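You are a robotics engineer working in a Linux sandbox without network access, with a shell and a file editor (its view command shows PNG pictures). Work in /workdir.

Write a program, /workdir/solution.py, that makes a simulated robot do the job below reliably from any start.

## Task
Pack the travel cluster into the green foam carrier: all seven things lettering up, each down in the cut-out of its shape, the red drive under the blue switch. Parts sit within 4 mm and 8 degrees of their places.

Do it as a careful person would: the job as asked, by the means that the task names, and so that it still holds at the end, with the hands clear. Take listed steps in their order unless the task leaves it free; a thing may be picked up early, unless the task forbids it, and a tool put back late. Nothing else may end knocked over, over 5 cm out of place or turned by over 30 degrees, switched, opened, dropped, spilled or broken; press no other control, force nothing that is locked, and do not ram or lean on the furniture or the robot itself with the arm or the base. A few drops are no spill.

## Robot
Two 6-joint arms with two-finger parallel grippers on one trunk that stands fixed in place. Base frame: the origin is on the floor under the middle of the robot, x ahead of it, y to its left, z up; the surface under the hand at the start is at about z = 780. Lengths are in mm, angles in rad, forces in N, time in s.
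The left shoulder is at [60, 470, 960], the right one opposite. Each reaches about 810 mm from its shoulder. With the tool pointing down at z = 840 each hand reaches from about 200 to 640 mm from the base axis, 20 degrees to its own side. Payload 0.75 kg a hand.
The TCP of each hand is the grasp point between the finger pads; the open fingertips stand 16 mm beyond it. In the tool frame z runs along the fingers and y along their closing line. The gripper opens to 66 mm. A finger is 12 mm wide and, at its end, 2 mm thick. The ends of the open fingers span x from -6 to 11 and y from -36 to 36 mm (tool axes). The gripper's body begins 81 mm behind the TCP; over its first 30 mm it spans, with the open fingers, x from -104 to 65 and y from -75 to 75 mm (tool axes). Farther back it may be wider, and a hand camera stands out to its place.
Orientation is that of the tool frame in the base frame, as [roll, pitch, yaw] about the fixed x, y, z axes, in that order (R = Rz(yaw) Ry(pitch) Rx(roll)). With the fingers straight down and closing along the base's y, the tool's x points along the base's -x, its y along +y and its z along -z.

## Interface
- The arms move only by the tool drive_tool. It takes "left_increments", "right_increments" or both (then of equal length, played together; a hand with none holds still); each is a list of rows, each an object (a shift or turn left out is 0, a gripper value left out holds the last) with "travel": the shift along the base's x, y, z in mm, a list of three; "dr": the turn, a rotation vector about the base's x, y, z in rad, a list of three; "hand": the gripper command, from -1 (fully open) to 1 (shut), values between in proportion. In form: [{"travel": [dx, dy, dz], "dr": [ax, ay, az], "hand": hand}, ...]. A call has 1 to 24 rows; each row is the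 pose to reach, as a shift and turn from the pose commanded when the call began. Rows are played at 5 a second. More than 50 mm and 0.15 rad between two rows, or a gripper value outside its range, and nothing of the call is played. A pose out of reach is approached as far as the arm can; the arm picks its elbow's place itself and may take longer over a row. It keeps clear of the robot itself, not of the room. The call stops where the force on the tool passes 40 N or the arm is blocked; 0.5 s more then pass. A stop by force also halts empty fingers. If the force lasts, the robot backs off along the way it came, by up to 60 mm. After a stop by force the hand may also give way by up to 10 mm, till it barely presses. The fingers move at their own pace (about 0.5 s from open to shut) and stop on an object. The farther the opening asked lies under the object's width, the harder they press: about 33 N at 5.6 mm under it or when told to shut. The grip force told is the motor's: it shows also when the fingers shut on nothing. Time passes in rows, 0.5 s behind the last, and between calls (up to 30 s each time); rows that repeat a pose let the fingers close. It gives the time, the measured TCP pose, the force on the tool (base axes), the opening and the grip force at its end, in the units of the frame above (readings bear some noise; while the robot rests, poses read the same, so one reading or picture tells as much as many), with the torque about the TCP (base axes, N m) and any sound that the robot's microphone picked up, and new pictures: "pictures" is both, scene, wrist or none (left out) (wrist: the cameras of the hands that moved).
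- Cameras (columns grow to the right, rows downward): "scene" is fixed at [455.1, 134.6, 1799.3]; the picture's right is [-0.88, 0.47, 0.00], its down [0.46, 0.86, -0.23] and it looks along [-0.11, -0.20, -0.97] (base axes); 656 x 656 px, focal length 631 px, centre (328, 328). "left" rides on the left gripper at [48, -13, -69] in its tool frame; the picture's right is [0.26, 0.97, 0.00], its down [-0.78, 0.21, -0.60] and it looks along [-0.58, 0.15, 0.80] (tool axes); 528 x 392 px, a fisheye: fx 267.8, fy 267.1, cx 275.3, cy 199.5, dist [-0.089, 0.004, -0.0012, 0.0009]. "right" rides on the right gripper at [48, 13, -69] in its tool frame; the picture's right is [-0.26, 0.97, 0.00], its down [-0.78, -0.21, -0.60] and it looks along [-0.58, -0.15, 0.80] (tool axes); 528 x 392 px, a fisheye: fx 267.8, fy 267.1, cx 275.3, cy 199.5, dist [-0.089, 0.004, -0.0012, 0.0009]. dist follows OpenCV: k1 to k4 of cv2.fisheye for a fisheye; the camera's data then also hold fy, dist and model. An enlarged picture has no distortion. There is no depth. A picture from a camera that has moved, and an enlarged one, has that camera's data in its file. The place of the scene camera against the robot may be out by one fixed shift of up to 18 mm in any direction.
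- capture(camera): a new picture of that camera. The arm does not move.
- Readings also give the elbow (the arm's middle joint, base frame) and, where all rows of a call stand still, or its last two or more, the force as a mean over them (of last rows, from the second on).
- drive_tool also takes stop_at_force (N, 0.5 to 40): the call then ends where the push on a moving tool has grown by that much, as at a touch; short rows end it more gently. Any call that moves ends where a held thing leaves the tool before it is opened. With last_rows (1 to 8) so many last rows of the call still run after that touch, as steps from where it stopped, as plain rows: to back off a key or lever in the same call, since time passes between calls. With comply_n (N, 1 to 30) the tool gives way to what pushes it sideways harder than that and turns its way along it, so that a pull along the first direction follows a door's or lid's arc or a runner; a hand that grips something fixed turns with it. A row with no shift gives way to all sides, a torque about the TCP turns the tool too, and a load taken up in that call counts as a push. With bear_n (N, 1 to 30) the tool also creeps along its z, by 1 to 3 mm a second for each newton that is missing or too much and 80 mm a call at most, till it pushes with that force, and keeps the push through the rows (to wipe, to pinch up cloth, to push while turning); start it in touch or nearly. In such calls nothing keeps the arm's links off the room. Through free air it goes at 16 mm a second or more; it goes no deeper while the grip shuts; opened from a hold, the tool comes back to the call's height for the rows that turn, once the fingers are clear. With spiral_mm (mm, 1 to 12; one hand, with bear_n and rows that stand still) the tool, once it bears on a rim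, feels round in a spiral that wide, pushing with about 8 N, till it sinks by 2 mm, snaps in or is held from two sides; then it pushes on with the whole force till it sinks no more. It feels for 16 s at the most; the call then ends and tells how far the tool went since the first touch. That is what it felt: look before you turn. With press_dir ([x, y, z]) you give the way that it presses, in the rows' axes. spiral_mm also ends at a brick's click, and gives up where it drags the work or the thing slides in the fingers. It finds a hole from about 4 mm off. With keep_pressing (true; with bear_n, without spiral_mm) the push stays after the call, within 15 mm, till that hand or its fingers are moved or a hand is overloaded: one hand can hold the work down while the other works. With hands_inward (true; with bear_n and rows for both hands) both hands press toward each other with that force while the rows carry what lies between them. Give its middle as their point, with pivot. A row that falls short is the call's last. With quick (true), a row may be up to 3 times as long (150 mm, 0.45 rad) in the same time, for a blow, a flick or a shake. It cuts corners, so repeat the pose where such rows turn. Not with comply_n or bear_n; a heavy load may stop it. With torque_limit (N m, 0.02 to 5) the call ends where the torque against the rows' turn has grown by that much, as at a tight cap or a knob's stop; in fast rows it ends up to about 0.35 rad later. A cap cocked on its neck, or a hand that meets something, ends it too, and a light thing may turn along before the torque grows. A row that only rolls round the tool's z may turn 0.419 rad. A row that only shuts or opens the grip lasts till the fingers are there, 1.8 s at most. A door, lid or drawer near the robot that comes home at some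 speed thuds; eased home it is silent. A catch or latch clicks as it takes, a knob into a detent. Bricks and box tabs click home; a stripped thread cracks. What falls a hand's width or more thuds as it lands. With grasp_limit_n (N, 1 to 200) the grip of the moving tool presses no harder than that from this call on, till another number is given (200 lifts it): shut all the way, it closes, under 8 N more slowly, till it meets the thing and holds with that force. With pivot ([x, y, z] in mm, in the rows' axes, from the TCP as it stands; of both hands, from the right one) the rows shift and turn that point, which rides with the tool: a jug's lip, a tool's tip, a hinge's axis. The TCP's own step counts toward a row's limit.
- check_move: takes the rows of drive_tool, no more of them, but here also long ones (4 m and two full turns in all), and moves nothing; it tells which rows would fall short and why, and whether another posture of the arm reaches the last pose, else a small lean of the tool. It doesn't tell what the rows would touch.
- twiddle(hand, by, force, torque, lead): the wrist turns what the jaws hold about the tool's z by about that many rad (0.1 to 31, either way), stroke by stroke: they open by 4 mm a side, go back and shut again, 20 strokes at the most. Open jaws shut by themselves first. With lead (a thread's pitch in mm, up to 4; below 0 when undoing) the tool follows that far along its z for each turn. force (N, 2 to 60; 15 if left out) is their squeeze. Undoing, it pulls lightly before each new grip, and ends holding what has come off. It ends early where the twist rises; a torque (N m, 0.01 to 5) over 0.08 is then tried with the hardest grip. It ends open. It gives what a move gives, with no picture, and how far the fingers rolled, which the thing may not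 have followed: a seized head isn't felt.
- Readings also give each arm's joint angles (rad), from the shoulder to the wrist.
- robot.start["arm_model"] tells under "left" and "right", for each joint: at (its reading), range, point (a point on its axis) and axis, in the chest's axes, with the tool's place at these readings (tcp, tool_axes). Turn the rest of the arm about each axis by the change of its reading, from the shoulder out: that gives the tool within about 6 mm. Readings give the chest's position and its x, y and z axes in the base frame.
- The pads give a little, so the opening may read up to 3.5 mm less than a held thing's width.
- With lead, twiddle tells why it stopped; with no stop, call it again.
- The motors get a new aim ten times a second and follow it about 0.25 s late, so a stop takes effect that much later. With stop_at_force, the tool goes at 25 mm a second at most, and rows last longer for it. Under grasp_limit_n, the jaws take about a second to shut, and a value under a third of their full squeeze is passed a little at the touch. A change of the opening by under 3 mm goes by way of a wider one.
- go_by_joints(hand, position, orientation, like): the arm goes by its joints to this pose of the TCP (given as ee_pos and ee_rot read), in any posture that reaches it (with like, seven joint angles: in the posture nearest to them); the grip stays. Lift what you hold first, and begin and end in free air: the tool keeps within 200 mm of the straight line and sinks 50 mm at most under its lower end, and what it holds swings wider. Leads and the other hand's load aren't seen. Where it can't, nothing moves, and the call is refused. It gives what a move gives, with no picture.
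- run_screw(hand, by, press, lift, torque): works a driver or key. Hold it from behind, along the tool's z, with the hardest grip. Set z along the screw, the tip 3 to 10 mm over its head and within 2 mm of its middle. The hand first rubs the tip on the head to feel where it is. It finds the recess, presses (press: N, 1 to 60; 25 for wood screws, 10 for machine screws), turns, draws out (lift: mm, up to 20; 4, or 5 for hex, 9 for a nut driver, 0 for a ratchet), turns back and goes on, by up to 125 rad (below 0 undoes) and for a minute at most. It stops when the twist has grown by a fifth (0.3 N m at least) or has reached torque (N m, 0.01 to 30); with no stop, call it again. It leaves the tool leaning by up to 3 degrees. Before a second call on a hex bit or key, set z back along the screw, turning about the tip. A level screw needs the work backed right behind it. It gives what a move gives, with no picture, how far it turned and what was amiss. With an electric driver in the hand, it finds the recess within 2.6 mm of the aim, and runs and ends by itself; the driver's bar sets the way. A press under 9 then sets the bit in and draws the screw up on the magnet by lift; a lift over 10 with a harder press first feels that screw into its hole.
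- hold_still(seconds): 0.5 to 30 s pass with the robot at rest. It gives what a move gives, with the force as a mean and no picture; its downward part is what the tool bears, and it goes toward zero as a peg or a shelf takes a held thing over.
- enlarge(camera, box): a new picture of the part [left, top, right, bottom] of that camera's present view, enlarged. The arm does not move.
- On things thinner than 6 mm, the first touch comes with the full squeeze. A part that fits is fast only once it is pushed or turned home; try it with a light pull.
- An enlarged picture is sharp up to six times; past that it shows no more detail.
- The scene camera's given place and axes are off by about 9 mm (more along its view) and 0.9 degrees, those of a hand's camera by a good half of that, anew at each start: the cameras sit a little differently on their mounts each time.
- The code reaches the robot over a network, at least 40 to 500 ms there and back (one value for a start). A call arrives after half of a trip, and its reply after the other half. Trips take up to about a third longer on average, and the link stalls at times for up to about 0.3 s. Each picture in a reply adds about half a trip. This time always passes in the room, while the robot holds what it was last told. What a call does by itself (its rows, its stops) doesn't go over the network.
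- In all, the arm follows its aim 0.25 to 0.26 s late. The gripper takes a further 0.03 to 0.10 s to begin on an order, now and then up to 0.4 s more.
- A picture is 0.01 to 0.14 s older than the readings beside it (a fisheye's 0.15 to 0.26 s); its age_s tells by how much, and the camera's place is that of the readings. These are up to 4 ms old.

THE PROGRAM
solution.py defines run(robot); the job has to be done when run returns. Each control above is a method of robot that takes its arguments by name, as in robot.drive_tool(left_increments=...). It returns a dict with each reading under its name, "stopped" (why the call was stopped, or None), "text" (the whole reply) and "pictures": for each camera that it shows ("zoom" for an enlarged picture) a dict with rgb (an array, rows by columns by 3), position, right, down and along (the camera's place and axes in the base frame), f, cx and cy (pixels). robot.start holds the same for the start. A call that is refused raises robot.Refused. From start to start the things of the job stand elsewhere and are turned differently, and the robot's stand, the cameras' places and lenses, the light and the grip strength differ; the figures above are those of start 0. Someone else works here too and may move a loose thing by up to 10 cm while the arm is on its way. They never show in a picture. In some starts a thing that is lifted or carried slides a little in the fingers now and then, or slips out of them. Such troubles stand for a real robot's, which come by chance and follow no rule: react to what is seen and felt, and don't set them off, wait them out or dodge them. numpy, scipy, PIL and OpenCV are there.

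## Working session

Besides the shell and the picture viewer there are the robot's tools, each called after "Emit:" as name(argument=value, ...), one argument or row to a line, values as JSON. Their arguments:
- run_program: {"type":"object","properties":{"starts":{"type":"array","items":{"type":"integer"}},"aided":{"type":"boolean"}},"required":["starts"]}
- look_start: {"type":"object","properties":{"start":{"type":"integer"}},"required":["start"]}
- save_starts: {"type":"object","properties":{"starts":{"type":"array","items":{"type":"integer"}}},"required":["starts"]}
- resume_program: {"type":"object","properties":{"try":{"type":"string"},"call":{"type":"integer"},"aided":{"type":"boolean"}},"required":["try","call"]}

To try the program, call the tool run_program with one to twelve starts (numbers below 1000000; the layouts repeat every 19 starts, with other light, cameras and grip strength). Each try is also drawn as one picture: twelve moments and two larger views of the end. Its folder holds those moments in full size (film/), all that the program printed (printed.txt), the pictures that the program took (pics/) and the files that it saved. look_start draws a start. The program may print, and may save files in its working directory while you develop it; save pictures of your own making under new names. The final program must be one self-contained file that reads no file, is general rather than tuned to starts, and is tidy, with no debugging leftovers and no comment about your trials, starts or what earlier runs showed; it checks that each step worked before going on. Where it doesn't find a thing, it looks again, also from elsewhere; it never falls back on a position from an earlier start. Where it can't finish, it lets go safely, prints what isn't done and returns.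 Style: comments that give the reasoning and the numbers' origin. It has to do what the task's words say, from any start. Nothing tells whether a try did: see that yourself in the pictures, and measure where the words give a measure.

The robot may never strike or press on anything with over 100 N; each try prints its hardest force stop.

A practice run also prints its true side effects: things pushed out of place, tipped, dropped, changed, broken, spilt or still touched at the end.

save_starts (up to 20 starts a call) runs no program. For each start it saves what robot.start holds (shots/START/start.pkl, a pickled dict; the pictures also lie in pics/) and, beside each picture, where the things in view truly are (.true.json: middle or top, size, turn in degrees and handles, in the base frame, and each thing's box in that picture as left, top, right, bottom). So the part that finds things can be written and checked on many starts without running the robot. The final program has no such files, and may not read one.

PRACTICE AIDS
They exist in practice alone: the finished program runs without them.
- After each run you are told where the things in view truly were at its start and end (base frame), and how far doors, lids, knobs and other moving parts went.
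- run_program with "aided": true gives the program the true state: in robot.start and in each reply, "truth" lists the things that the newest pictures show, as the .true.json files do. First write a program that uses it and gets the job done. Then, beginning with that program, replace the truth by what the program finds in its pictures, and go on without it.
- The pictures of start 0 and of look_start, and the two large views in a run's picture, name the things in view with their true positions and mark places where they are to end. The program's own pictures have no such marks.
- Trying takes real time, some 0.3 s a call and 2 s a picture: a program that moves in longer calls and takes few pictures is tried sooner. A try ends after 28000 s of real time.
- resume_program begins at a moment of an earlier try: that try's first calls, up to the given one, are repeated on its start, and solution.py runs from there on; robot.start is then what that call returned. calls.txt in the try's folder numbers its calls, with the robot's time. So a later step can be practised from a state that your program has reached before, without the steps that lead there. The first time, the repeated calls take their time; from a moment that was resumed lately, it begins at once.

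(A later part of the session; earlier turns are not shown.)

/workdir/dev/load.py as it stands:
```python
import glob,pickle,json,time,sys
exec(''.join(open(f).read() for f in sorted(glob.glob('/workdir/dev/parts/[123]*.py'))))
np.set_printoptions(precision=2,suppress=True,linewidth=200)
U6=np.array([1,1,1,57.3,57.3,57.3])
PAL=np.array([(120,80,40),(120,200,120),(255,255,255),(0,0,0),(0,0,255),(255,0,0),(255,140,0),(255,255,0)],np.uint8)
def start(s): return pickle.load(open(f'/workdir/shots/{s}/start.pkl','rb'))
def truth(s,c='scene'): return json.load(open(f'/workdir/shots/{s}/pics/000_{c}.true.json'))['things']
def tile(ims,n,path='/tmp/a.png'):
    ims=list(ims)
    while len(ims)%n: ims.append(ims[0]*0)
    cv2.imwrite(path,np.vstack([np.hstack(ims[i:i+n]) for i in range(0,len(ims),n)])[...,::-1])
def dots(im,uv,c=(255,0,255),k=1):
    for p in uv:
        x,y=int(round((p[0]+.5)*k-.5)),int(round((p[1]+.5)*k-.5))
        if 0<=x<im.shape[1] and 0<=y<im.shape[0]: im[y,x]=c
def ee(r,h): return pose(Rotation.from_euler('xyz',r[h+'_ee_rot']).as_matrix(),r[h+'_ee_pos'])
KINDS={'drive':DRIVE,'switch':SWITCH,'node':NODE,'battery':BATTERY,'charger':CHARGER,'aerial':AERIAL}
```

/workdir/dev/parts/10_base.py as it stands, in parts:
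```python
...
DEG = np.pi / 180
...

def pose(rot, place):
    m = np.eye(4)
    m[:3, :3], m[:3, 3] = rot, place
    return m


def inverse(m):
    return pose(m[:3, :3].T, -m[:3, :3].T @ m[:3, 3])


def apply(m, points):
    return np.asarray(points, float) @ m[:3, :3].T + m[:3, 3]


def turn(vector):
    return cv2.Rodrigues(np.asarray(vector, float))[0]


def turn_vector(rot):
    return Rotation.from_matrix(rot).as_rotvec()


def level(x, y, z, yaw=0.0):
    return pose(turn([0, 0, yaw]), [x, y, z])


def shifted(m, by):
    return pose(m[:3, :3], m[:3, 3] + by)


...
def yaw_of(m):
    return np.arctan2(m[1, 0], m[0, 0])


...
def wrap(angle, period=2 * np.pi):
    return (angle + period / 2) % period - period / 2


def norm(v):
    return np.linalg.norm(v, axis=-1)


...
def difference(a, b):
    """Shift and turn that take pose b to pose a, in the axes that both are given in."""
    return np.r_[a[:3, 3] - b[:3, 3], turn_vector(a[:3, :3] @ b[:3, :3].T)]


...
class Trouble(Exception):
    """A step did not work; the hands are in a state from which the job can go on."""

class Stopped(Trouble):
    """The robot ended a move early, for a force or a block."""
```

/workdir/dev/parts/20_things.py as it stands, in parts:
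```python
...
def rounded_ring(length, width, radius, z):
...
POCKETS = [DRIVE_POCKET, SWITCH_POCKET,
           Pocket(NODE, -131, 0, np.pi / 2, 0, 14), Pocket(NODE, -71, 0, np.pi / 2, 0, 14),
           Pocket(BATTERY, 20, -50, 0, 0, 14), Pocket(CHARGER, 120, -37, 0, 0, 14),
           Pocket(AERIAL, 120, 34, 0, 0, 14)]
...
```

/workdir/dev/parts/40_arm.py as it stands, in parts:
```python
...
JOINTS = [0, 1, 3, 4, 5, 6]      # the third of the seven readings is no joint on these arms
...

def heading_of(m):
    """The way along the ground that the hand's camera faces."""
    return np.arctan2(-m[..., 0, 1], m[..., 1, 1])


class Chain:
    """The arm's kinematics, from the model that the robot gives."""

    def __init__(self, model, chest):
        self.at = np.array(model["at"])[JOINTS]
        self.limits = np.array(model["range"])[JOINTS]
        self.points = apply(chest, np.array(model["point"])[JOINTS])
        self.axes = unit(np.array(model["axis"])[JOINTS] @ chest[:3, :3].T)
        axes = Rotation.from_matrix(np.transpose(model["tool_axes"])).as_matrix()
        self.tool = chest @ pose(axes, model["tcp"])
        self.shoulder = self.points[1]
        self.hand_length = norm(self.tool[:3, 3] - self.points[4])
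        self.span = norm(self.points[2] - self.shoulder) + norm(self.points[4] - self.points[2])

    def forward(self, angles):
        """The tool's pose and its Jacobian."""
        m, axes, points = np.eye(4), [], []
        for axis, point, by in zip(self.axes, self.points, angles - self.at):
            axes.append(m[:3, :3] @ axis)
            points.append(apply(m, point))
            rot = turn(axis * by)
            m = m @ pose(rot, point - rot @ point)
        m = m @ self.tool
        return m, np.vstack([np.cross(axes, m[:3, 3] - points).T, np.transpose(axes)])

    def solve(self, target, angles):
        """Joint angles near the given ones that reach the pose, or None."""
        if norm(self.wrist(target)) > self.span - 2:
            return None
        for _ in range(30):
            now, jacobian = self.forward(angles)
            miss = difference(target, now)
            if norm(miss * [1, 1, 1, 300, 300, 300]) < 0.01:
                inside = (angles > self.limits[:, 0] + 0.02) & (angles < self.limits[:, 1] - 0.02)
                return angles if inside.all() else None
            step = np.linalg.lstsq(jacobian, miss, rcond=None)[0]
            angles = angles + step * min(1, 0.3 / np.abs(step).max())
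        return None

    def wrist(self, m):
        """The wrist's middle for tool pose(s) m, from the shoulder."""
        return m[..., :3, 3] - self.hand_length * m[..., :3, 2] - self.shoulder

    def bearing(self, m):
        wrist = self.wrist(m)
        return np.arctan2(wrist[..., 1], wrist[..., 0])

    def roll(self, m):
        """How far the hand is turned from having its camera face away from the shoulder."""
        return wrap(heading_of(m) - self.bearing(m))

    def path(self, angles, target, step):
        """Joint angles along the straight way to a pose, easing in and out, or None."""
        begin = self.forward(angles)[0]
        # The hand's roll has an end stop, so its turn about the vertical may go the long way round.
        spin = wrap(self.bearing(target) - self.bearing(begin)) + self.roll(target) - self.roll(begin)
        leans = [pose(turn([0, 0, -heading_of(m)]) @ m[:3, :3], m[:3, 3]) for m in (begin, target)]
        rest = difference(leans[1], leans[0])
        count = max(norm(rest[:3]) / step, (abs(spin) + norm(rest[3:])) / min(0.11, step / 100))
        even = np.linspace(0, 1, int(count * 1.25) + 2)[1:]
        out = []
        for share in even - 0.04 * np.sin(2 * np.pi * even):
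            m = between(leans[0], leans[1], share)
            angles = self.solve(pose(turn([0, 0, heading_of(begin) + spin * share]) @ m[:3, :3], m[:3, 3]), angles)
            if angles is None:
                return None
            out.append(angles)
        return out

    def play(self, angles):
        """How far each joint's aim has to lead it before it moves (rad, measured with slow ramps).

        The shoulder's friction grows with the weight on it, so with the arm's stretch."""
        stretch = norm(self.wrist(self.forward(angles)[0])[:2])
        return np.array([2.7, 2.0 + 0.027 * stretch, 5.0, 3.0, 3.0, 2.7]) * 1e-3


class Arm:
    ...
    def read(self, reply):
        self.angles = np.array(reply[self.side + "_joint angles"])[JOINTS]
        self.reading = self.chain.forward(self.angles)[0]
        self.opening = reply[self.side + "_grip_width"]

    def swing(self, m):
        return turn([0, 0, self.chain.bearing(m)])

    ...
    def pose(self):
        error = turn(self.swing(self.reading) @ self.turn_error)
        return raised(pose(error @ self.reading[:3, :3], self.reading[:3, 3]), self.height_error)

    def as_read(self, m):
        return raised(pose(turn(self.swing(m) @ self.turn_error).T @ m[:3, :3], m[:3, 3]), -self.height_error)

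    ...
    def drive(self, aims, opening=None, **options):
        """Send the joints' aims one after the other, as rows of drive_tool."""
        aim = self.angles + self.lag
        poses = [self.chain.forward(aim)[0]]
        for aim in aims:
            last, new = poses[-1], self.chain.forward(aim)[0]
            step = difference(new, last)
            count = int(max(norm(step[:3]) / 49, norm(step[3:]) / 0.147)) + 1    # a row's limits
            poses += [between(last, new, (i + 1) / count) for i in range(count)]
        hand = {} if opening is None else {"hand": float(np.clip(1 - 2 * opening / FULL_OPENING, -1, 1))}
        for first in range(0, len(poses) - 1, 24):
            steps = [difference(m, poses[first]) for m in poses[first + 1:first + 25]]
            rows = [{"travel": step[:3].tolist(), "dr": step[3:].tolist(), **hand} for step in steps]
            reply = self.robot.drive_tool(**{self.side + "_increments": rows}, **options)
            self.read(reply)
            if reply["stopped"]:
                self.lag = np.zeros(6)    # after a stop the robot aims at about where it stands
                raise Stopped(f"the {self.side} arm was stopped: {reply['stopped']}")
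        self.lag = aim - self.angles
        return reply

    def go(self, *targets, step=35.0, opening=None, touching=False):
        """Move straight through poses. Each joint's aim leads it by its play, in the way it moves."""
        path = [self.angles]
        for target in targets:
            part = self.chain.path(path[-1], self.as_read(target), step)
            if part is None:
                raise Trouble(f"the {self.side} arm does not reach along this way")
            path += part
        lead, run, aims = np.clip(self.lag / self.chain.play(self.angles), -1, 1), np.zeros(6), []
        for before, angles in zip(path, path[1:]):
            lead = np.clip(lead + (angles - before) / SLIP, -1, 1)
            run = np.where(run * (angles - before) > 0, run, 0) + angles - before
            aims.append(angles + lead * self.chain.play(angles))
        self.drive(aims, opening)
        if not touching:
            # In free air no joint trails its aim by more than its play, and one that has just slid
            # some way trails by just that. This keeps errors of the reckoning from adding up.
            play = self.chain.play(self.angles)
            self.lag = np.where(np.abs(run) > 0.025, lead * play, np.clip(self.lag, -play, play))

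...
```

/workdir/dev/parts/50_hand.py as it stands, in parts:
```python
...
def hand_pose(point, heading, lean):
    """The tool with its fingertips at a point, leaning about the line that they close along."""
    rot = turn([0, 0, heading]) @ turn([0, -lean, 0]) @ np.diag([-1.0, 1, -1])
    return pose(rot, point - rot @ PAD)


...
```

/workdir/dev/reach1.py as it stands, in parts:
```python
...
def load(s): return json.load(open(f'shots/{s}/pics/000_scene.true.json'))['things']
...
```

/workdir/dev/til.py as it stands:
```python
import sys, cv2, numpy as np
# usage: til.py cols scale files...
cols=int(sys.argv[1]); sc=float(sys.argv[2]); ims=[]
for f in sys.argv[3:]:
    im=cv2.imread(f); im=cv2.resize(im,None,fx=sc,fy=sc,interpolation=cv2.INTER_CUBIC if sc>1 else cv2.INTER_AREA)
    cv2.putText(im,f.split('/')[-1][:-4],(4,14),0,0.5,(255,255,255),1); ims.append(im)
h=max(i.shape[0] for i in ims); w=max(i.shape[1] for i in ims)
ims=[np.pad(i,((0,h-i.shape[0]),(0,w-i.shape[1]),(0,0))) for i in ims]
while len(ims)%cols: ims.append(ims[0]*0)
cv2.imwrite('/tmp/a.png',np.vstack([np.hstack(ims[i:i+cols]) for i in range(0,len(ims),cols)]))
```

View /tmp/a.png

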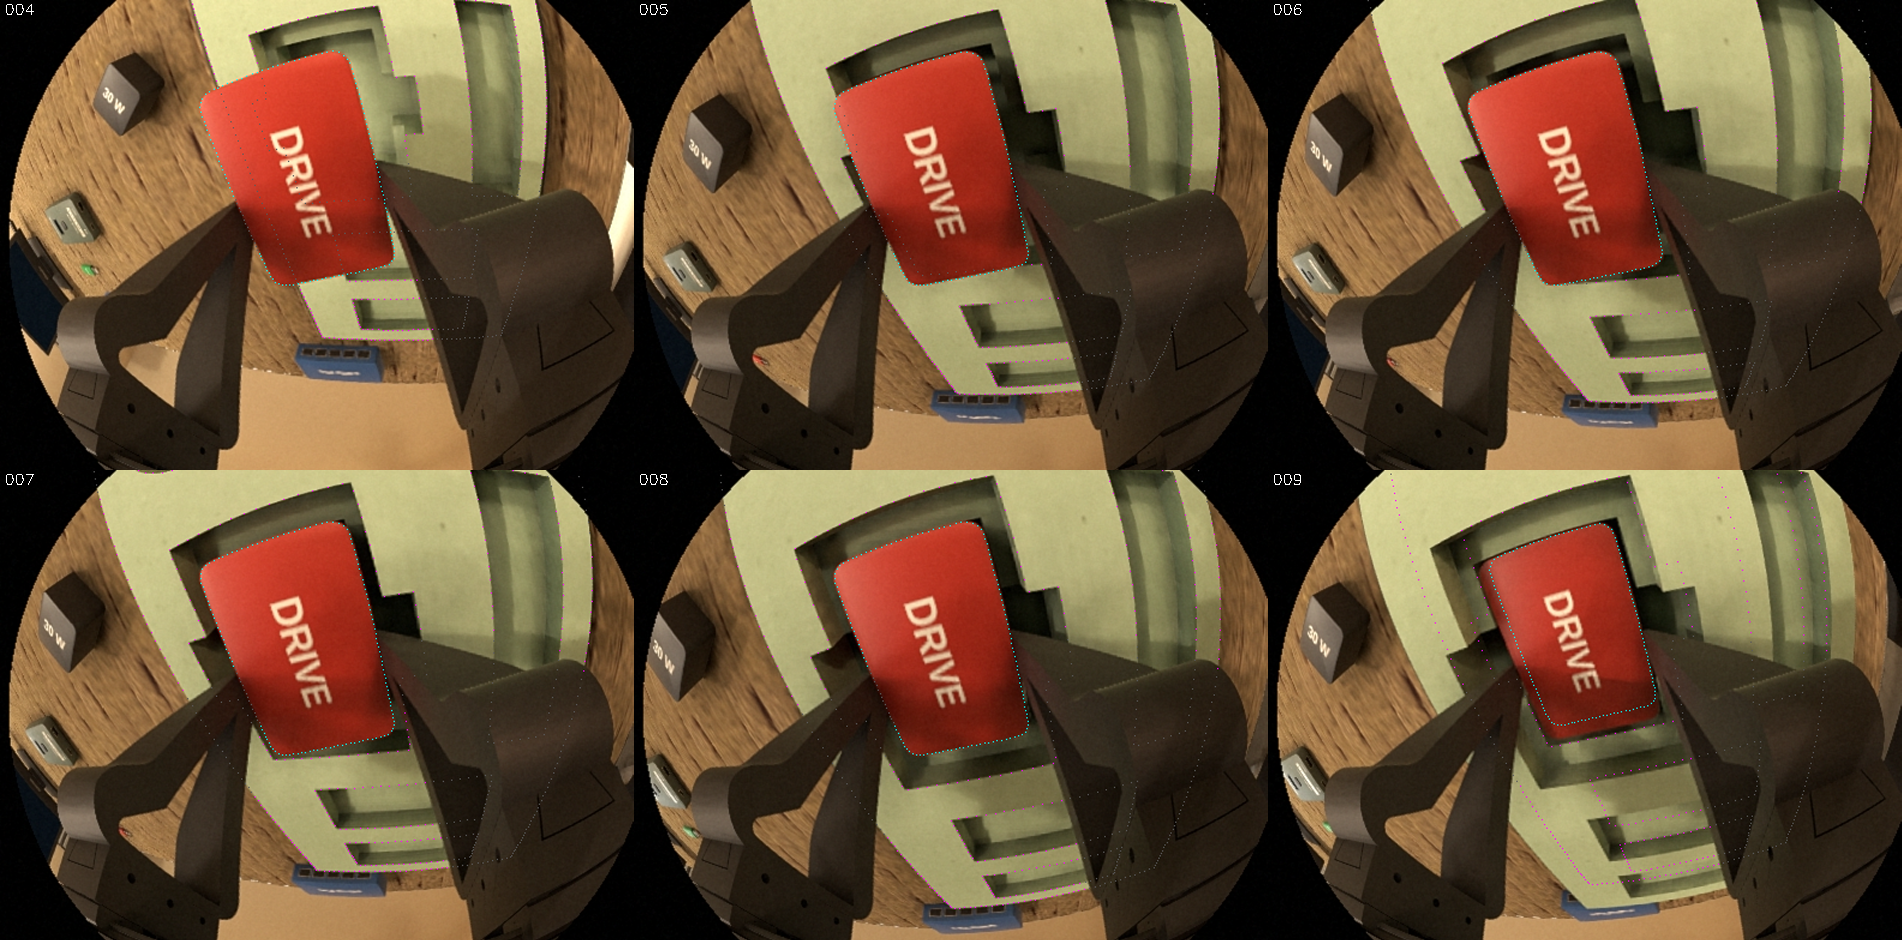

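```bash
cd /workdir; python3 dev/til.py 3 1.15 runs/013_start6/dbg/0{19,20,21,22,24,27,29,32,34}.png
```

```text
(no output)
```

View /tmp/a.png

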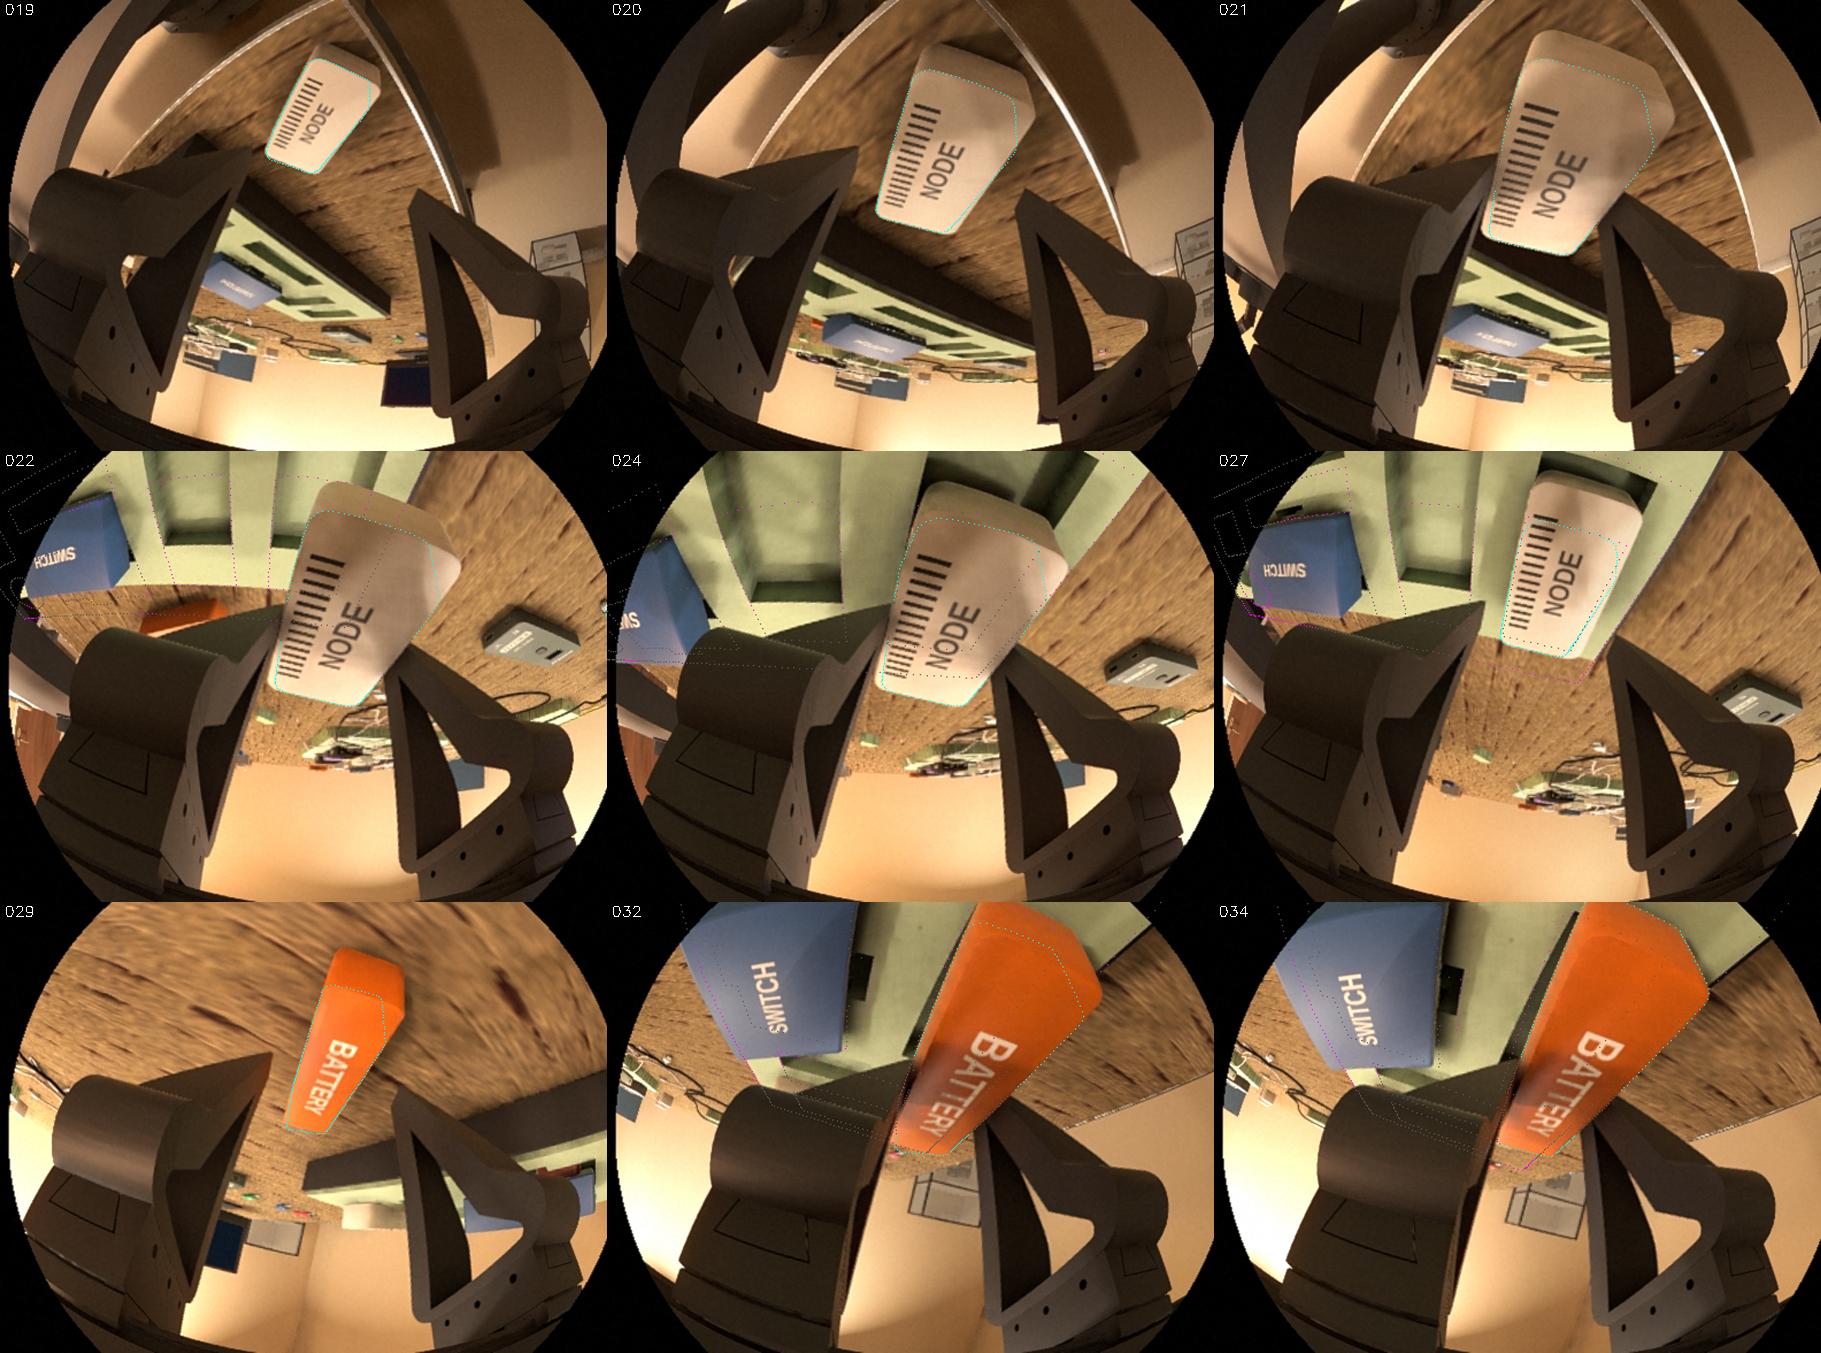

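```bash
cd /workdir/dev; cat reach1.py; python3 - <<'E'
exec(open('load.py').read())
for s in (0,3): 
    for c in ('scene','left','right'):
        print(s,c,[(t['name'],t['centre'],t['size'],t['yaw']) if 'yaw' in t else t for t in truth(s,c)][:14])
E
```

```text
import json,numpy as np
P={'n1':(-131,0,90),'n2':(-71,0,90),'sw':(20,24,0),'ba':(20,-50,0),'pu':(120,34,None),'ch':(120,-37,'sq')}
SH=np.array([[60,470,960],[60,-470,960.]])
def need(x,y,yaws,z=830,lim=586):
    out=[]
    for s in SH:
        best=99
        for th in range(0,46):
            t=np.radians(th)
            w=np.stack([x-200*np.sin(t)*np.cos(yaws),y-200*np.sin(t)*np.sin(yaws),z+200*np.cos(t)+0*yaws],1)-s
            if np.linalg.norm(w,axis=1).min()<lim: best=th;break
        out.append(best)
    return out
def yaws(k,yaw):
    if k is None: return np.radians(np.arange(0,360,10.))
    if k=='sq': return yaw+np.radians([0,90,180,270])
    return yaw+np.radians([k,k+180])
def pockets(c):
    x,y,a=c
    return {n:need(x+u*np.cos(a)-v*np.sin(a),y+u*np.sin(a)+v*np.cos(a),yaws(k,a)) for n,(u,v,k) in P.items()}
def load(s): return json.load(open(f'shots/{s}/pics/000_scene.true.json'))['things']
if __name__=='__main__':
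  for s in range(19):
    L=load(s); c=L[0]; c=(c['centre'][0],c['centre'][1],np.radians(c['yaw']))
    print(s,'pockets',pockets(c))
    print('    things',{t['name'].split()[-1][:2]+str(i):need(*t['centre'][:2],yaws(None if 'puck' in t['name'] else 'sq' if 'charger' in t['name'] else 0,np.radians(t['yaw'])),z=800) for i,t in enumerate(L[1:8])})
    for lim in(20,30,35):
        best=None
        G=[(np.hypot(dx,dy)+abs(da)*1.6,dx,dy,da) for dx in range(-200,21,10) for dy in range(-150,151,10) for da in range(-40,41,10)]
        for cost,dx,dy,da in sorted(G):
            x,y,a=c[0]+dx,c[1]+dy,c[2]+np.radians(da); ok=True
            for n,(u,v,k) in P.items():
                px,py=x+u*np.cos(a)-v*np.sin(a),y+u*np.sin(a)+v*np.cos(a); Y=yaws(k,a)
                t=np.radians(np.linspace(0,lim,5))[:,None]
                w=np.stack([px-200*np.sin(t)*np.cos(Y),py-200*np.sin(t)*np.sin(Y),830+200*np.cos(t)+0*Y],-1)
                if min(np.linalg.norm(w-s_,axis=-1).min() for s_ in SH)>586: ok=False;break
            if ok: best=(dx,dy,da);break
        print('    tilt',lim,'move',best,end='')
    print()
0 scene [('green foam carrier', [469.0, 111.0, 797.0], [342.0, 162.0, 34.0], -2.0), ('red pocket drive', [340.0, -190.0, 788.0], [72.0, 44.0, 16.0], -48.0), ('blue pocket switch', [460.0, 279.0, 791.0], [94.0, 56.0, 23.0], -14.0), ('white slim node', [304.0, 297.0, 791.0], [80.0, 38.0, 22.0], 165.0), ('white slim node', [500.0, -141.0, 791.0], [80.0, 38.0, 22.0], -161.0), ('orange battery', [467.0, -384.0, 792.0], [97.0, 24.0, 24.0], -35.0), ('black charger', [337.0, -331.0, 794.0], [44.0, 44.0, 28.0], -118.0), ('yellow puck aerial', [398.0, -53.0, 791.0], [50.0, 50.0, 23.0], 153.0), ('foam wedge', [556.0, -313.0, 789.0], [66.0, 37.0, 18.0], -90.0), ('router lead usb plug',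 [715.0, -140.0, 784.0], [16.0, 8.0, 36.0], 37.0)]
0 left [('green foam carrier', [469.0, 111.0, 797.0], [342.0, 162.0, 34.0], -2.0), ('red pocket drive', [340.0, -190.0, 788.0], [72.0, 44.0, 16.0], -48.0), ('blue pocket switch', [460.0, 279.0, 791.0], [94.0, 56.0, 23.0], -14.0), ('white slim node', [304.0, 297.0, 791.0], [80.0, 38.0, 22.0], 165.0), ('white slim node', [500.0, -141.0, 791.0], [80.0, 38.0, 22.0], -161.0), ('orange battery', [467.0, -384.0, 792.0], [97.0, 24.0, 24.0], -35.0), ('black charger', [337.0, -331.0, 794.0], [44.0, 44.0, 28.0], -118.0), ('yellow puck aerial', [398.0, -53.0, 791.0], [50.0, 50.0, 23.0], 153.0), ('foam wedge', [556.0, -313.0, 789.0], [66.0, 37.0, 18.0], -90.0), ('router lead usb plug', [715.0, -140.0, 784.0], [16.0, 8.0, 36.0], 37.0)]
0 right [('green foam carrier', [469.0, 111.0, 797.0], [342.0, 162.0, 34.0], -2.0), ('red pocket drive', [340.0, -190.0, 788.0], [72.0, 44.0, 16.0], -48.0), ('blue pocket switch', [460.0, 279.0, 791.0], [94.0, 56.0, 23.0], -14.0), ('white slim node', [304.0, 297.0, 791.0], [80.0, 38.0, 22.0], 165.0), ('white slim node', [500.0, -141.0, 791.0], [80.0, 38.0, 22.0], -161.0), ('orange battery', [467.0, -384.0, 792.0], [97.0, 24.0, 24.0], -35.0), ('black charger', [337.0, -331.0, 794.0], [44.0, 44.0, 28.0], -118.0), ('yellow puck aerial', [398.0, -53.0, 791.0], [50.0, 50.0, 23.0], 153.0), ('foam wedge', [556.0, -313.0, 789.0], [66.0, 37.0, 18.0], -90.0), ('router lead usb plug', [715.0, -140.0, 784.0], [16.0, 8.0, 36.0], 37.0)]
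3 scene [('green foam carrier', [415.0, -45.0, 797.0], [342.0, 162.0, 34.0], -90.0), ('red pocket drive', [290.0, -171.0, 788.0], [72.0, 44.0, 16.0], 81.0), ('blue pocket switch', [500.0, 222.0, 791.0], [94.0, 56.0, 23.0], 2.0), ('white slim node', [329.0, 229.0, 791.0], [80.0, 38.0, 22.0], 90.0), ('white slim node', [530.0, -295.0, 791.0], [80.0, 38.0, 22.0], -1.0), ('orange battery', [357.0, -500.0, 792.0], [97.0, 24.0, 24.0], -160.0), ('black charger', [582.0, -116.0, 794.0], [44.0, 44.0, 28.0], 119.0), ('yellow puck aerial', [373.0, -371.0, 791.0], [50.0, 50.0, 23.0], 141.0), ('foam wedge', [556.0, -413.0, 789.0], [66.0, 37.0, 18.0], -90.0), ('router lead usb plug', [715.0, -240.0, 784.0], [16.0, 8.0, 36.0], 37.0)]
3 left [('green foam carrier', [415.0, -45.0, 797.0], [342.0, 162.0, 34.0], -90.0), ('red pocket drive', [290.0, -171.0, 788.0], [72.0, 44.0, 16.0], 81.0), ('blue pocket switch', [500.0, 222.0, 791.0], [94.0, 56.0, 23.0], 2.0), ('white slim node', [329.0, 229.0, 791.0], [80.0, 38.0, 22.0], 90.0), ('white slim node', [530.0, -295.0, 791.0], [80.0, 38.0, 22.0], -1.0), ('orange battery', [357.0, -500.0, 792.0], [97.0, 24.0, 24.0], -160.0), ('black charger', [582.0, -116.0, 794.0], [44.0, 44.0, 28.0], 119.0), ('yellow puck aerial', [373.0, -371.0, 791.0], [50.0, 50.0, 23.0], 141.0), ('foam wedge', [556.0, -413.0, 789.0], [66.0, 37.0, 18.0], -90.0), ('router lead usb plug', [715.0, -240.0, 784.0], [16.0, 8.0, 36.0], 37.0)]
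3 right [('green foam carrier', [415.0, -45.0, 797.0], [342.0, 162.0, 34.0], -90.0), ('red pocket drive', [290.0, -171.0, 788.0], [72.0, 44.0, 16.0], 81.0), ('blue pocket switch', [500.0, 222.0, 791.0], [94.0, 56.0, 23.0], 2.0), ('white slim node', [329.0, 229.0, 791.0], [80.0, 38.0, 22.0], 90.0), ('white slim node', [530.0, -295.0, 791.0], [80.0, 38.0, 22.0], -1.0), ('orange battery', [357.0, -500.0, 792.0], [97.0, 24.0, 24.0], -160.0), ('black charger', [582.0, -116.0, 794.0], [44.0, 44.0, 28.0], 119.0), ('yellow puck aerial', [373.0, -371.0, 791.0], [50.0, 50.0, 23.0], 141.0), ('foam wedge', [556.0, -413.0, 789.0], [66.0, 37.0, 18.0], -90.0), ('router lead usb plug', [715.0, -240.0, 784.0], [16.0, 8.0, 36.0], 37.0)]
```

```bash
cd /workdir/dev; cat > lay.py <<'E'
exec(open('load.py').read())
def px(p): 
    p=np.asarray(p,float); return np.round(np.stack([(620-p[...,1])*0.36,(760-p[...,0])*0.36],-1)).astype(np.int32)
ims=[]
for s in range(19):
    im=np.full((210,440,3),40,np.uint8); L=truth(s)
    for sy in (470,-470): cv2.circle(im,tuple(px([60,sy]).tolist()),int(578*0.36),(90,90,160),1)
    for t in L:
        if 'yaw' not in t: continue
        at=level(*t['centre'],t['yaw']*DEG); col=(130,130,130)
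        for k,c in dict(carrier=(120,200,120),drive=(255,0,0),switch=(60,60,255),node=(255,255,255),battery=(255,140,0),charger=(0,0,0),aerial=(255,255,0)).items():
            if k in t['name']: col=c
        cv2.fillPoly(im,[px(apply(at,rounded_ring(*t['size'][:2],1,0)))],col)
        if 'carrier' in t['name']:
            for p in POCKETS[1:]: cv2.polylines(im,[px(apply(at@p.rim,rounded_ring(*p.size,25 if p.kind.round else 1,0)))],True,(0,60,0))
    cv2.putText(im,str(s),(4,16),0,0.6,(255,255,255),1); im[-1]=200; im[:,-1]=200; ims.append(im)
tile(ims,4)
E
python3 lay.py
```

```text
(no output)
```

View /tmp/a.png

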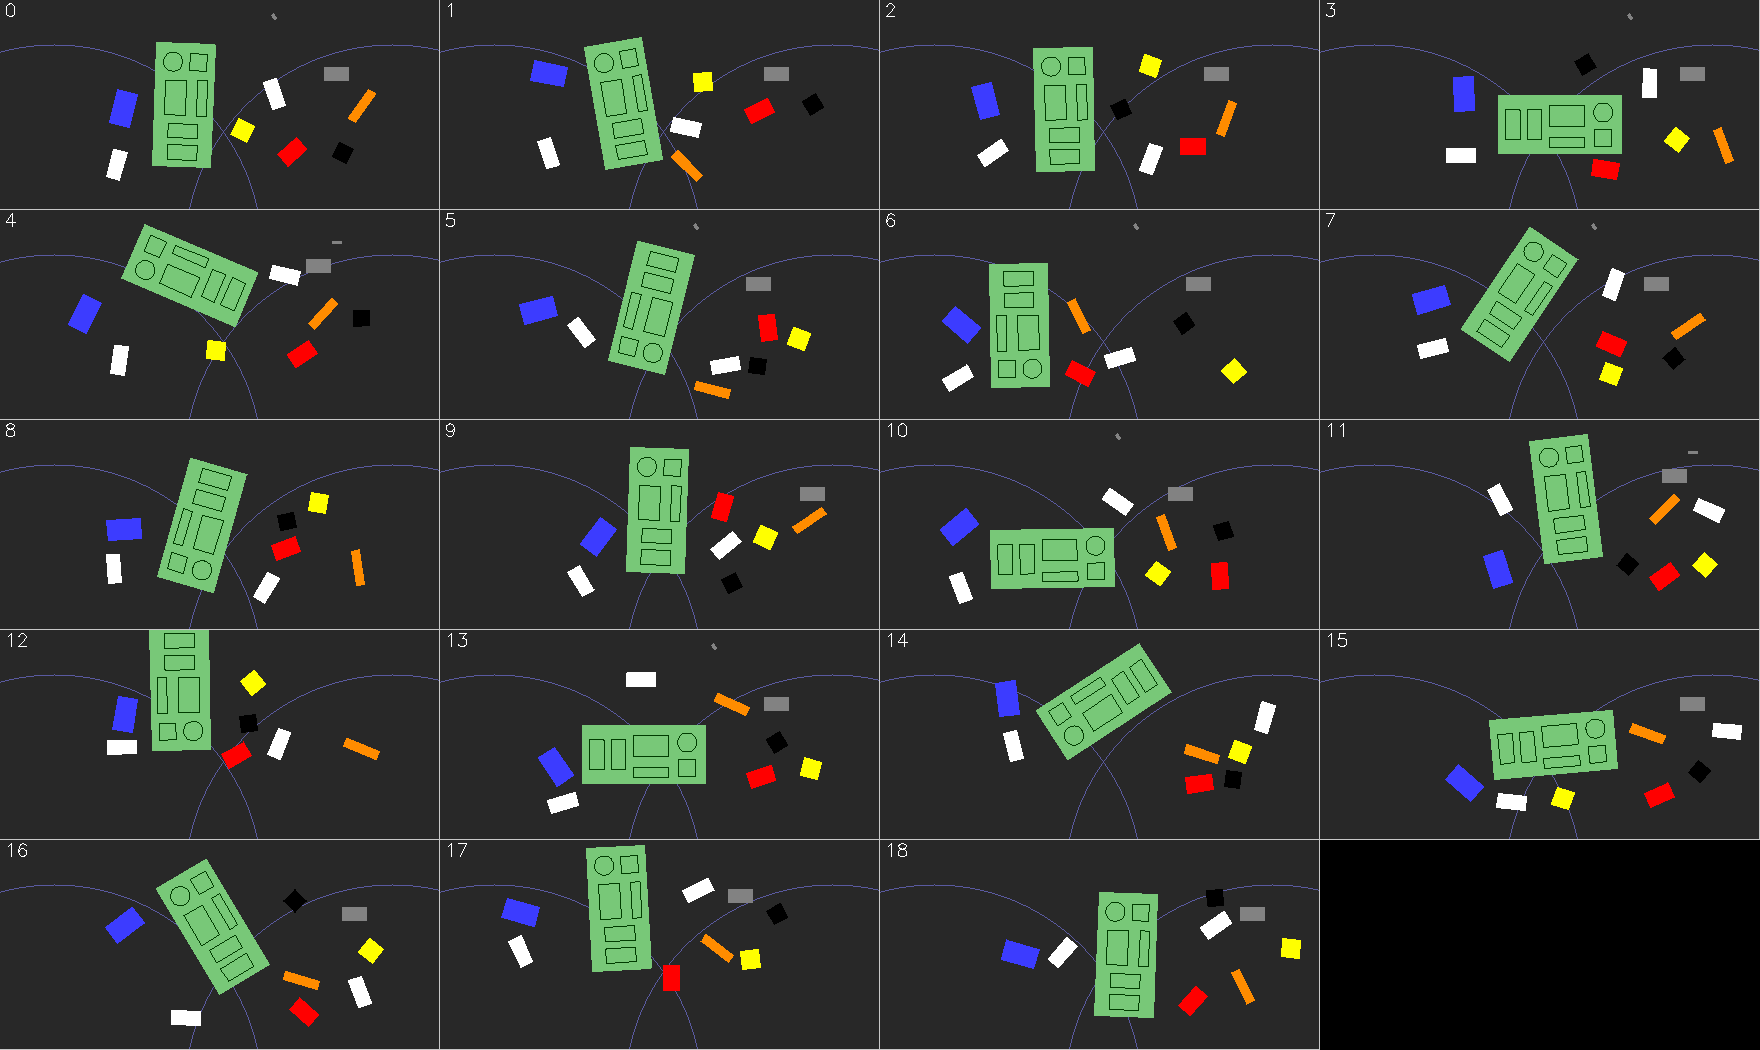

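```bash
cd /workdir/dev; python3 - <<'E'
exec(open('load.py').read()); exec(open('parts/40_arm.py').read())
np.set_printoptions(precision=3,suppress=True)
for s in (0,5,23):
  r=start(s); print(r['chest position'],r['chest axes'])
  for h in ('left','right')[:2 if s==0 else 1]:
    c=Chain(r['arm_model'][h],pose(np.transpose(r["chest axes"]), r["chest position"]))
    if s==0: print(c.limits.T)
    # zero configuration
    m,axes,points=np.eye(4),[],[]
    for axis,point,by in zip(c.axes,c.points,-c.at):
        axes.append(m[:3,:3]@axis); points.append(apply(m,point)); rot=turn(axis*by); m=m@pose(rot,point-rot@point)
    print(s,h); print(np.c_[axes,points]); print((m@c.tool)[:3])
E
```

```text
[-0.0, -0.0, 960.0] [[1.0, 0.0, 0.0], [0.0, 1.0, 0.0], [0.0, 0.0, 1.0]]
[[-3.054 -1.815  0.035 -3.054 -1.833 -3.054]
 [ 3.054  1.222  3.107  3.054  2.199  3.054]]
0 left
[[   0.       0.      -1.      60.     470.     912.   ]
 [   0.       1.       0.      60.     470.     960.   ]
 [   0.       1.       0.     119.549  470.026 1260.032]
 [   0.       0.      -1.     119.614  469.967 1459.98 ]
 [   0.       1.       0.     119.536  469.968 1560.051]
 [   0.       0.      -1.     119.585  470.013 1664.865]]
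[[   1.       0.001   -0.001  119.503]
 [  -0.001    1.      -0.     469.986]
 [   0.001    0.       1.    1759.775]]
[[-3.054 -1.815  0.035 -3.054 -1.833 -3.054]
 [ 3.054  1.222  3.107  3.054  2.199  3.054]]
0 right
[[   0.       0.       1.      60.    -470.     912.   ]
 [   0.       1.       0.      60.    -470.     960.   ]
 [   0.       1.       0.     119.522 -470.036 1260.023]
 [  -0.       0.       1.     119.537 -469.971 1460.035]
 [   0.       1.       0.     119.544 -470.009 1560.031]
 [   0.       0.       1.     119.581 -469.985 1664.745]]
[[   1.      -0.001   -0.001  119.426]
 [   0.001    1.       0.    -469.908]
 [   0.001   -0.       1.    1759.754]]
[0.1, -0.1, 960.2] [[1.0, -0.0002, 0.0], [0.0002, 1.0, 0.0], [0.0, 0.0, 1.0]]
5 left
[[   0.       0.      -1.      60.194  469.888  912.1  ]
 [   0.       1.       0.      60.194  469.888  960.2  ]
 [   0.       1.      -0.     119.721  469.847 1260.237]
 [   0.       0.      -1.     119.73   469.921 1460.226]
 [   0.       1.       0.     119.686  469.888 1560.233]
 [   0.       0.      -1.     119.678  469.798 1665.046]]
[[   1.       0.001   -0.001  119.523]
 [  -0.001    1.      -0.     469.762]
 [   0.001    0.       1.    1760.055]]
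[0.1, -0.1, 959.9] [[1.0, -0.0002, 0.0], [0.0002, 1.0, 0.0], [0.0, 0.0, 1.0]]
23 left
[[   0.       0.      -1.      60.194  469.888  911.9  ]
 [   0.       1.       0.      60.194  469.888  959.9  ]
 [   0.       1.       0.     119.713  469.872 1259.886]
 [  -0.      -0.      -1.     119.719  469.916 1459.898]
 [   0.       1.      -0.     119.67   469.876 1559.979]
 [  -0.      -0.      -1.     119.759  469.899 1664.792]]
[[   1.       0.001   -0.001  119.701]
 [  -0.001    1.       0.     469.888]
 [   0.001   -0.       1.    1759.801]]
```

```bash
cd /workdir/dev; cp -r parts parts_v1; python3 - <<'E'
s=open('parts/10_base.py').read()
s=s.replace('''def pose(rot, place):
    m = np.eye(4)
    m[:3, :3], m[:3, 3] = rot, place
    return m


def inverse(m):
    return pose(m[:3, :3].T, -m[:3, :3].T @ m[:3, 3])


def apply(m, points):
    return np.asarray(points, float) @ m[:3, :3].T + m[:3, 3]


def turn(vector):
    return cv2.Rodrigues(np.asarray(vector, float))[0]
''','''def pose(rot, place):
    m = np.zeros(np.shape(rot)[:-2] + (4, 4))
    m[..., :3, :3], m[..., :3, 3], m[..., 3, 3] = rot, place, 1
    return m


def inverse(m):
    return pose(m[:3, :3].T, -m[:3, :3].T @ m[:3, 3])


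def apply(m, points):
    return np.asarray(points, float) @ m[:3, :3].T + m[:3, 3]


def turn(vector):
    return cv2.Rodrigues(np.asarray(vector, float))[0]


def about(axis, angle):
    """The turn(s) about the x (0), y (1) or z (2) axis."""
    rot = np.zeros(np.shape(angle) + (3, 3))
    a, b = (axis + 1) % 3, (axis + 2) % 3
    rot[..., axis, axis] = 1
    rot[..., a, a] = rot[..., b, b] = np.cos(angle)
    rot[..., b, a], rot[..., a, b] = np.sin(angle), -np.sin(angle)
    return rot
''')
s=s.replace('''    return pose(turn([0, 0, yaw]), [x, y, z])''','''    return pose(about(2, yaw), [x, y, z])''')
s=s.replace('''    return pose(m[:3, :3], m[:3, 3] + by)''','''    return pose(m[..., :3, :3], m[..., :3, 3] + by)''')
s=s.replace('''    return np.arctan2(m[1, 0], m[0, 0])''','''    return np.arctan2(m[..., 1, 0], m[..., 0, 0])''')
s=s.replace('''"""


\nclass Stopped''','''"""\n\n\nclass Stopped''')
open('parts/10_base.py','w').write(s)

s=open('parts/40_arm.py').read()
a=s.index('class Chain:'); b=s.index('    def play(self, angles):')
s=s[:a]+'''class Chain:
    """The arm's kinematics: it swings, pitches at shoulder and elbow, and has a ball wrist.

    The lengths come from the model that the robot gives."""

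    def __init__(self, model, chest):
        at, points = np.array(model["at"])[JOINTS], apply(chest, np.array(model["point"])[JOINTS])
        self.limits = np.array(model["range"])[JOINTS]
        self.sense = np.sign(model["axis"][0][2])     # the left arm counts swing and rolls clockwise
        self.shoulder = points[1]
        upper = (points[2] - points[1]) @ about(2, self.sense * at[0])
        self.crank = np.arctan2(upper[0], upper[2]) - at[1]
        self.upper, self.fore = norm(upper), norm(points[4] - points[2])
        self.hand = norm(apply(chest, model["tcp"]) - points[4])

    def forward(self, angles):
        swing, shoulder, elbow, twist, bend, roll = angles
        upper = about(2, self.sense * swing) @ about(1, shoulder + self.crank)
        fore = upper @ about(1, elbow - self.crank)
        hand = fore @ about(2, self.sense * twist) @ about(1, bend) @ about(2, self.sense * roll)
        return pose(hand, self.shoulder + (self.upper * upper + self.fore * fore + self.hand * hand)[:, 2])

    def wrist(self, m):
        """The wrist's middle for tool pose(s) m, from the shoulder."""
        return m[..., :3, 3] - self.hand * m[..., :3, 2] - self.shoulder

    def bearing(self, m):
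        wrist = self.wrist(m)
        return np.arctan2(wrist[..., 1], wrist[..., 0])

    def solve(self, m):
        """The joint angles for tool pose(s) m, elbow up; beyond reach, those of the stretched arm."""
        wrist, a, b = self.wrist(m), self.upper, self.fore
        span = np.clip(norm(wrist), 20, a + b - 1)
        upper = np.arctan2(norm(wrist[..., :2]), wrist[..., 2]) - np.arccos((a * a + span ** 2 - b * b) / (2 * a * span))
        elbow = np.arccos((span ** 2 - a * a - b * b) / (2 * a * b))
        hand = about(1, -upper - elbow) @ about(2, -self.bearing(m)) @ m[..., :3, :3]
        return np.stack([self.sense * self.bearing(m), upper - self.crank, elbow + self.crank,
                         self.sense * np.arctan2(hand[..., 1, 2], hand[..., 0, 2]),
                         np.arccos(np.clip(hand[..., 2, 2], -1, 1)),
                         self.sense * np.arctan2(hand[..., 2, 1], -hand[..., 2, 0])], -1)

    def slack(self, m):
        """How far pose(s) m are from the end of the arm's reach (mm; a joint's degree counts as 3).

        The wrist also has to stay bent, or its two rolls would spin against each other."""
        angles = self.solve(m)
        room = np.minimum(angles - self.limits[:, 0], self.limits[:, 1] - angles).min(-1)
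        room = np.minimum(room, angles[..., 4] - 10 * DEG)
        return np.minimum(self.upper + self.fore - 2 - norm(self.wrist(m)), 3 * room / DEG)

    def heading(self, m):
        """The way along the ground that the hand's camera faces, counted on through the roll's range."""
        rough = self.bearing(m) - self.sense * self.solve(m)[5]
        return rough + wrap(np.arctan2(-m[0, 1], m[1, 1]) - rough)

    def path(self, begin, end, step):
        """Joint angles from pose to pose, easing in and out, about `step` mm apart.

        The wrist goes straight, which keeps it in reach, and the hand turns about the vertical
        the way that its roll allows."""
        headings, wrists = [self.heading(m) for m in (begin, end)], [self.wrist(m) for m in (begin, end)]
        leans = [about(2, -heading) @ m[:3, :3] for heading, m in zip(headings, (begin, end))]
        spin, tilt = headings[1] - headings[0], turn_vector(leans[1] @ leans[0].T)
        count = max(norm(wrists[1] - wrists[0]) / step, (abs(spin) + norm(tilt)) / min(0.11, step / 100))
        even = np.linspace(0, 1, int(count * 1.25) + 2)[1:]
        out = []
        for share in even - 0.04 * np.sin(2 * np.pi * even):
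            rot = about(2, headings[0] + spin * share) @ turn(tilt * share) @ leans[0]
            wrist = self.shoulder + wrists[0] + (wrists[1] - wrists[0]) * share
            angles = self.solve(pose(rot, wrist + self.hand * rot[:, 2]))
            roll = self.sense * (self.sense * angles[0] - headings[0] - spin * share)
            angles[5] = roll + wrap(angles[5] - roll)
            out.append(np.clip(angles, self.limits[:, 0] + 0.01, self.limits[:, 1] - 0.01))
        return out

'''+s[b:]
s=s.replace('''def heading_of(m):
    """The way along the ground that the hand's camera faces."""
    return np.arctan2(-m[..., 0, 1], m[..., 1, 1])


''','')
s=s.replace('self.forward(angles)[0])[:2])','self.forward(angles))[:2])').replace('self.chain.forward(self.angles)[0]','self.chain.forward(self.angles)').replace('self.chain.forward(aim)[0]','self.chain.forward(aim)')
s=s.replace('''            part = self.chain.path(path[-1], self.as_read(target), step)
            if part is None:
                raise Trouble(f"the {self.side} arm does not reach along this way")
            path += part
''','''            if self.chain.slack(self.as_read(target)) < 0:
                raise Trouble(f"the {self.side} arm does not reach there")
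            path += self.chain.path(self.chain.forward(path[-1]), self.as_read(target), step)
''')
s=s.replace('return turn([0, 0, self.chain.bearing(m)])','return about(2, self.chain.bearing(m))')
open('parts/40_arm.py','w').write(s)
s=open('load.py').read().replace('[123]*.py','[1-9]*.py'); open('load.py','w').write(s)
E
python3 - <<'E'
exec(open('/workdir/dev/load.py').read())
for s in (0,5,23):
  r=start(s)
  for h in ('left','right'):
    c=Chain(r['arm_model'][h],pose(np.transpose(r["chest axes"]), r["chest position"]))
    q=np.array(r[h+'_joint angles'])[JOINTS]
    print(difference(c.forward(q),ee(r,h))*U6, (c.solve(ee(r,h))-q)*1000, c.heading(ee(r,h)), c.slack(ee(r,h)))
    m=hand_pose(np.array([400,0,830]),2.0,-.3); print('   ',c.solve(m),c.heading(m),difference(c.forward(c.solve(m)),m), c.path(ee(r,h),m,35)[-1])
E
cat e_scene.py
```

```text
[-0.25  0.36  0.55 -0.01  0.08  0.04] [ 0.78  1.06  0.31 -1.15 -2.26  0.25] -0.003698582321777888 109.9491292411368
    [0.92 0.69 1.28 0.09 0.88 2.87] 2.0 [ 0. -0.  0.  0.  0. -0.] [0.92 0.69 1.28 0.09 0.88 2.87]
[ 0.03 -0.44 -0.05 -0.07  0.03 -0.04] [ 0.54  0.26 -0.57  0.23 -0.99 -0.24] 0.005709174787056681 86.80323085151986
    [ 1.04  1.2   0.31 -0.25  1.8  -1.  ] 2.0 [ -8.01 -13.66  -1.92  -0.     0.     0.  ] [ 1.04  1.2   0.31 -0.25  1.8  -1.  ]
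[ 0.11  0.27  0.08  0.02  0.06 -0.08] [ 0.78 -0.17  0.52 -0.5  -1.3   2.1 ] -0.004705991932551168 66.27475971321053
    [0.92 0.69 1.28 0.09 0.88 2.87] 2.0 [-0.  0. -0.  0.  0. -0.] [0.92 0.69 1.28 0.09 0.88 2.87]
[-0.33 -0.03  0.22 -0.05  0.05  0.06] [-0.52  0.1   0.57  0.12 -1.95  0.55] 0.0037129497704535552 105.14859569171796
    [ 1.04  1.2   0.31 -0.25  1.8  -1.  ] 2.0 [ -8.02 -13.68  -1.92  -0.    -0.     0.  ] [ 1.04  1.2   0.31 -0.25  1.8  -1.  ]
[-0.03 -0.22 -0.37 -0.04  0.1  -0.07] [ 0.46 -0.95  0.06 -1.75  0.38  1.81] -0.0036879897505465165 108.17309774147304
    [0.92 0.69 1.28 0.09 0.88 2.87] 1.9999999999999998 [0. 0. 0. 0. 0. 0.] [0.92 0.69 1.28 0.09 0.88 2.87]
[-0.29 -0.13  0.21 -0.02  0.04  0.13] [-0.2   0.53 -0.05 -0.3  -1.21  2.19] 0.003696990737206307 116.99261469172018
    [ 1.04  1.2   0.31 -0.25  1.8  -1.  ] 2.0 [ -8.07 -13.77  -1.94   0.     0.    -0.  ] [ 1.04  1.2   0.31 -0.25  1.8  -1.  ]
from load import *
for s in range(38):
    p=start(s)['pictures']['scene']; t=time.time(); v=View(p,camera_pose(p)); T=truth(s)
    sc,c=search(v,'foam',FOAM,FOAM_TOP,np.array([480,0]),300,5,np.arange(0,np.pi,4*DEG))[0]
    fits=[fit_carrier(v,c@level(0,0,0,a),spread(10,15,0.7,4),(7,4,3,2,2)) for a in(0,np.pi)]
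    c,sh,n=max(fits,key=lambda f:f[2]); tc=T[0]
    off=c[:3,3]-[*tc['centre'][:2],814]
    out=f"{s} car {sc:.2f} {fits[0][1]:.2f}/{fits[1][1]:.2f} {off.round(0)} {np.degrees(wrap(yaw_of(c)-tc['yaw']*DEG)):.1f} |"
    for k,kind in KINDS.items():
        tr=[x for x in T if k in x['name']]
        F=search_thing(v,kind,np.array([430,-60]),560)
        for sc,a in F:
            d=[(norm(a[:2,3]-off[:2]-x['centre'][:2]),x) for x in tr]
            d=min(d,key=lambda q:q[0]) if d else (999,None)
            if d[0]<35: out+=f" {k[:2]} {sc:.2f},{d[0]:.0f},{np.degrees(wrap(yaw_of(a)-d[1]['yaw']*DEG,kind.period)):.0f}"
            elif sc>0.3: out+=f" [{k[:2]} {sc:.2f} {a[0,3]:.0f},{a[1,3]:.0f}]"
    print(out,round(time.time()-t,1))
```

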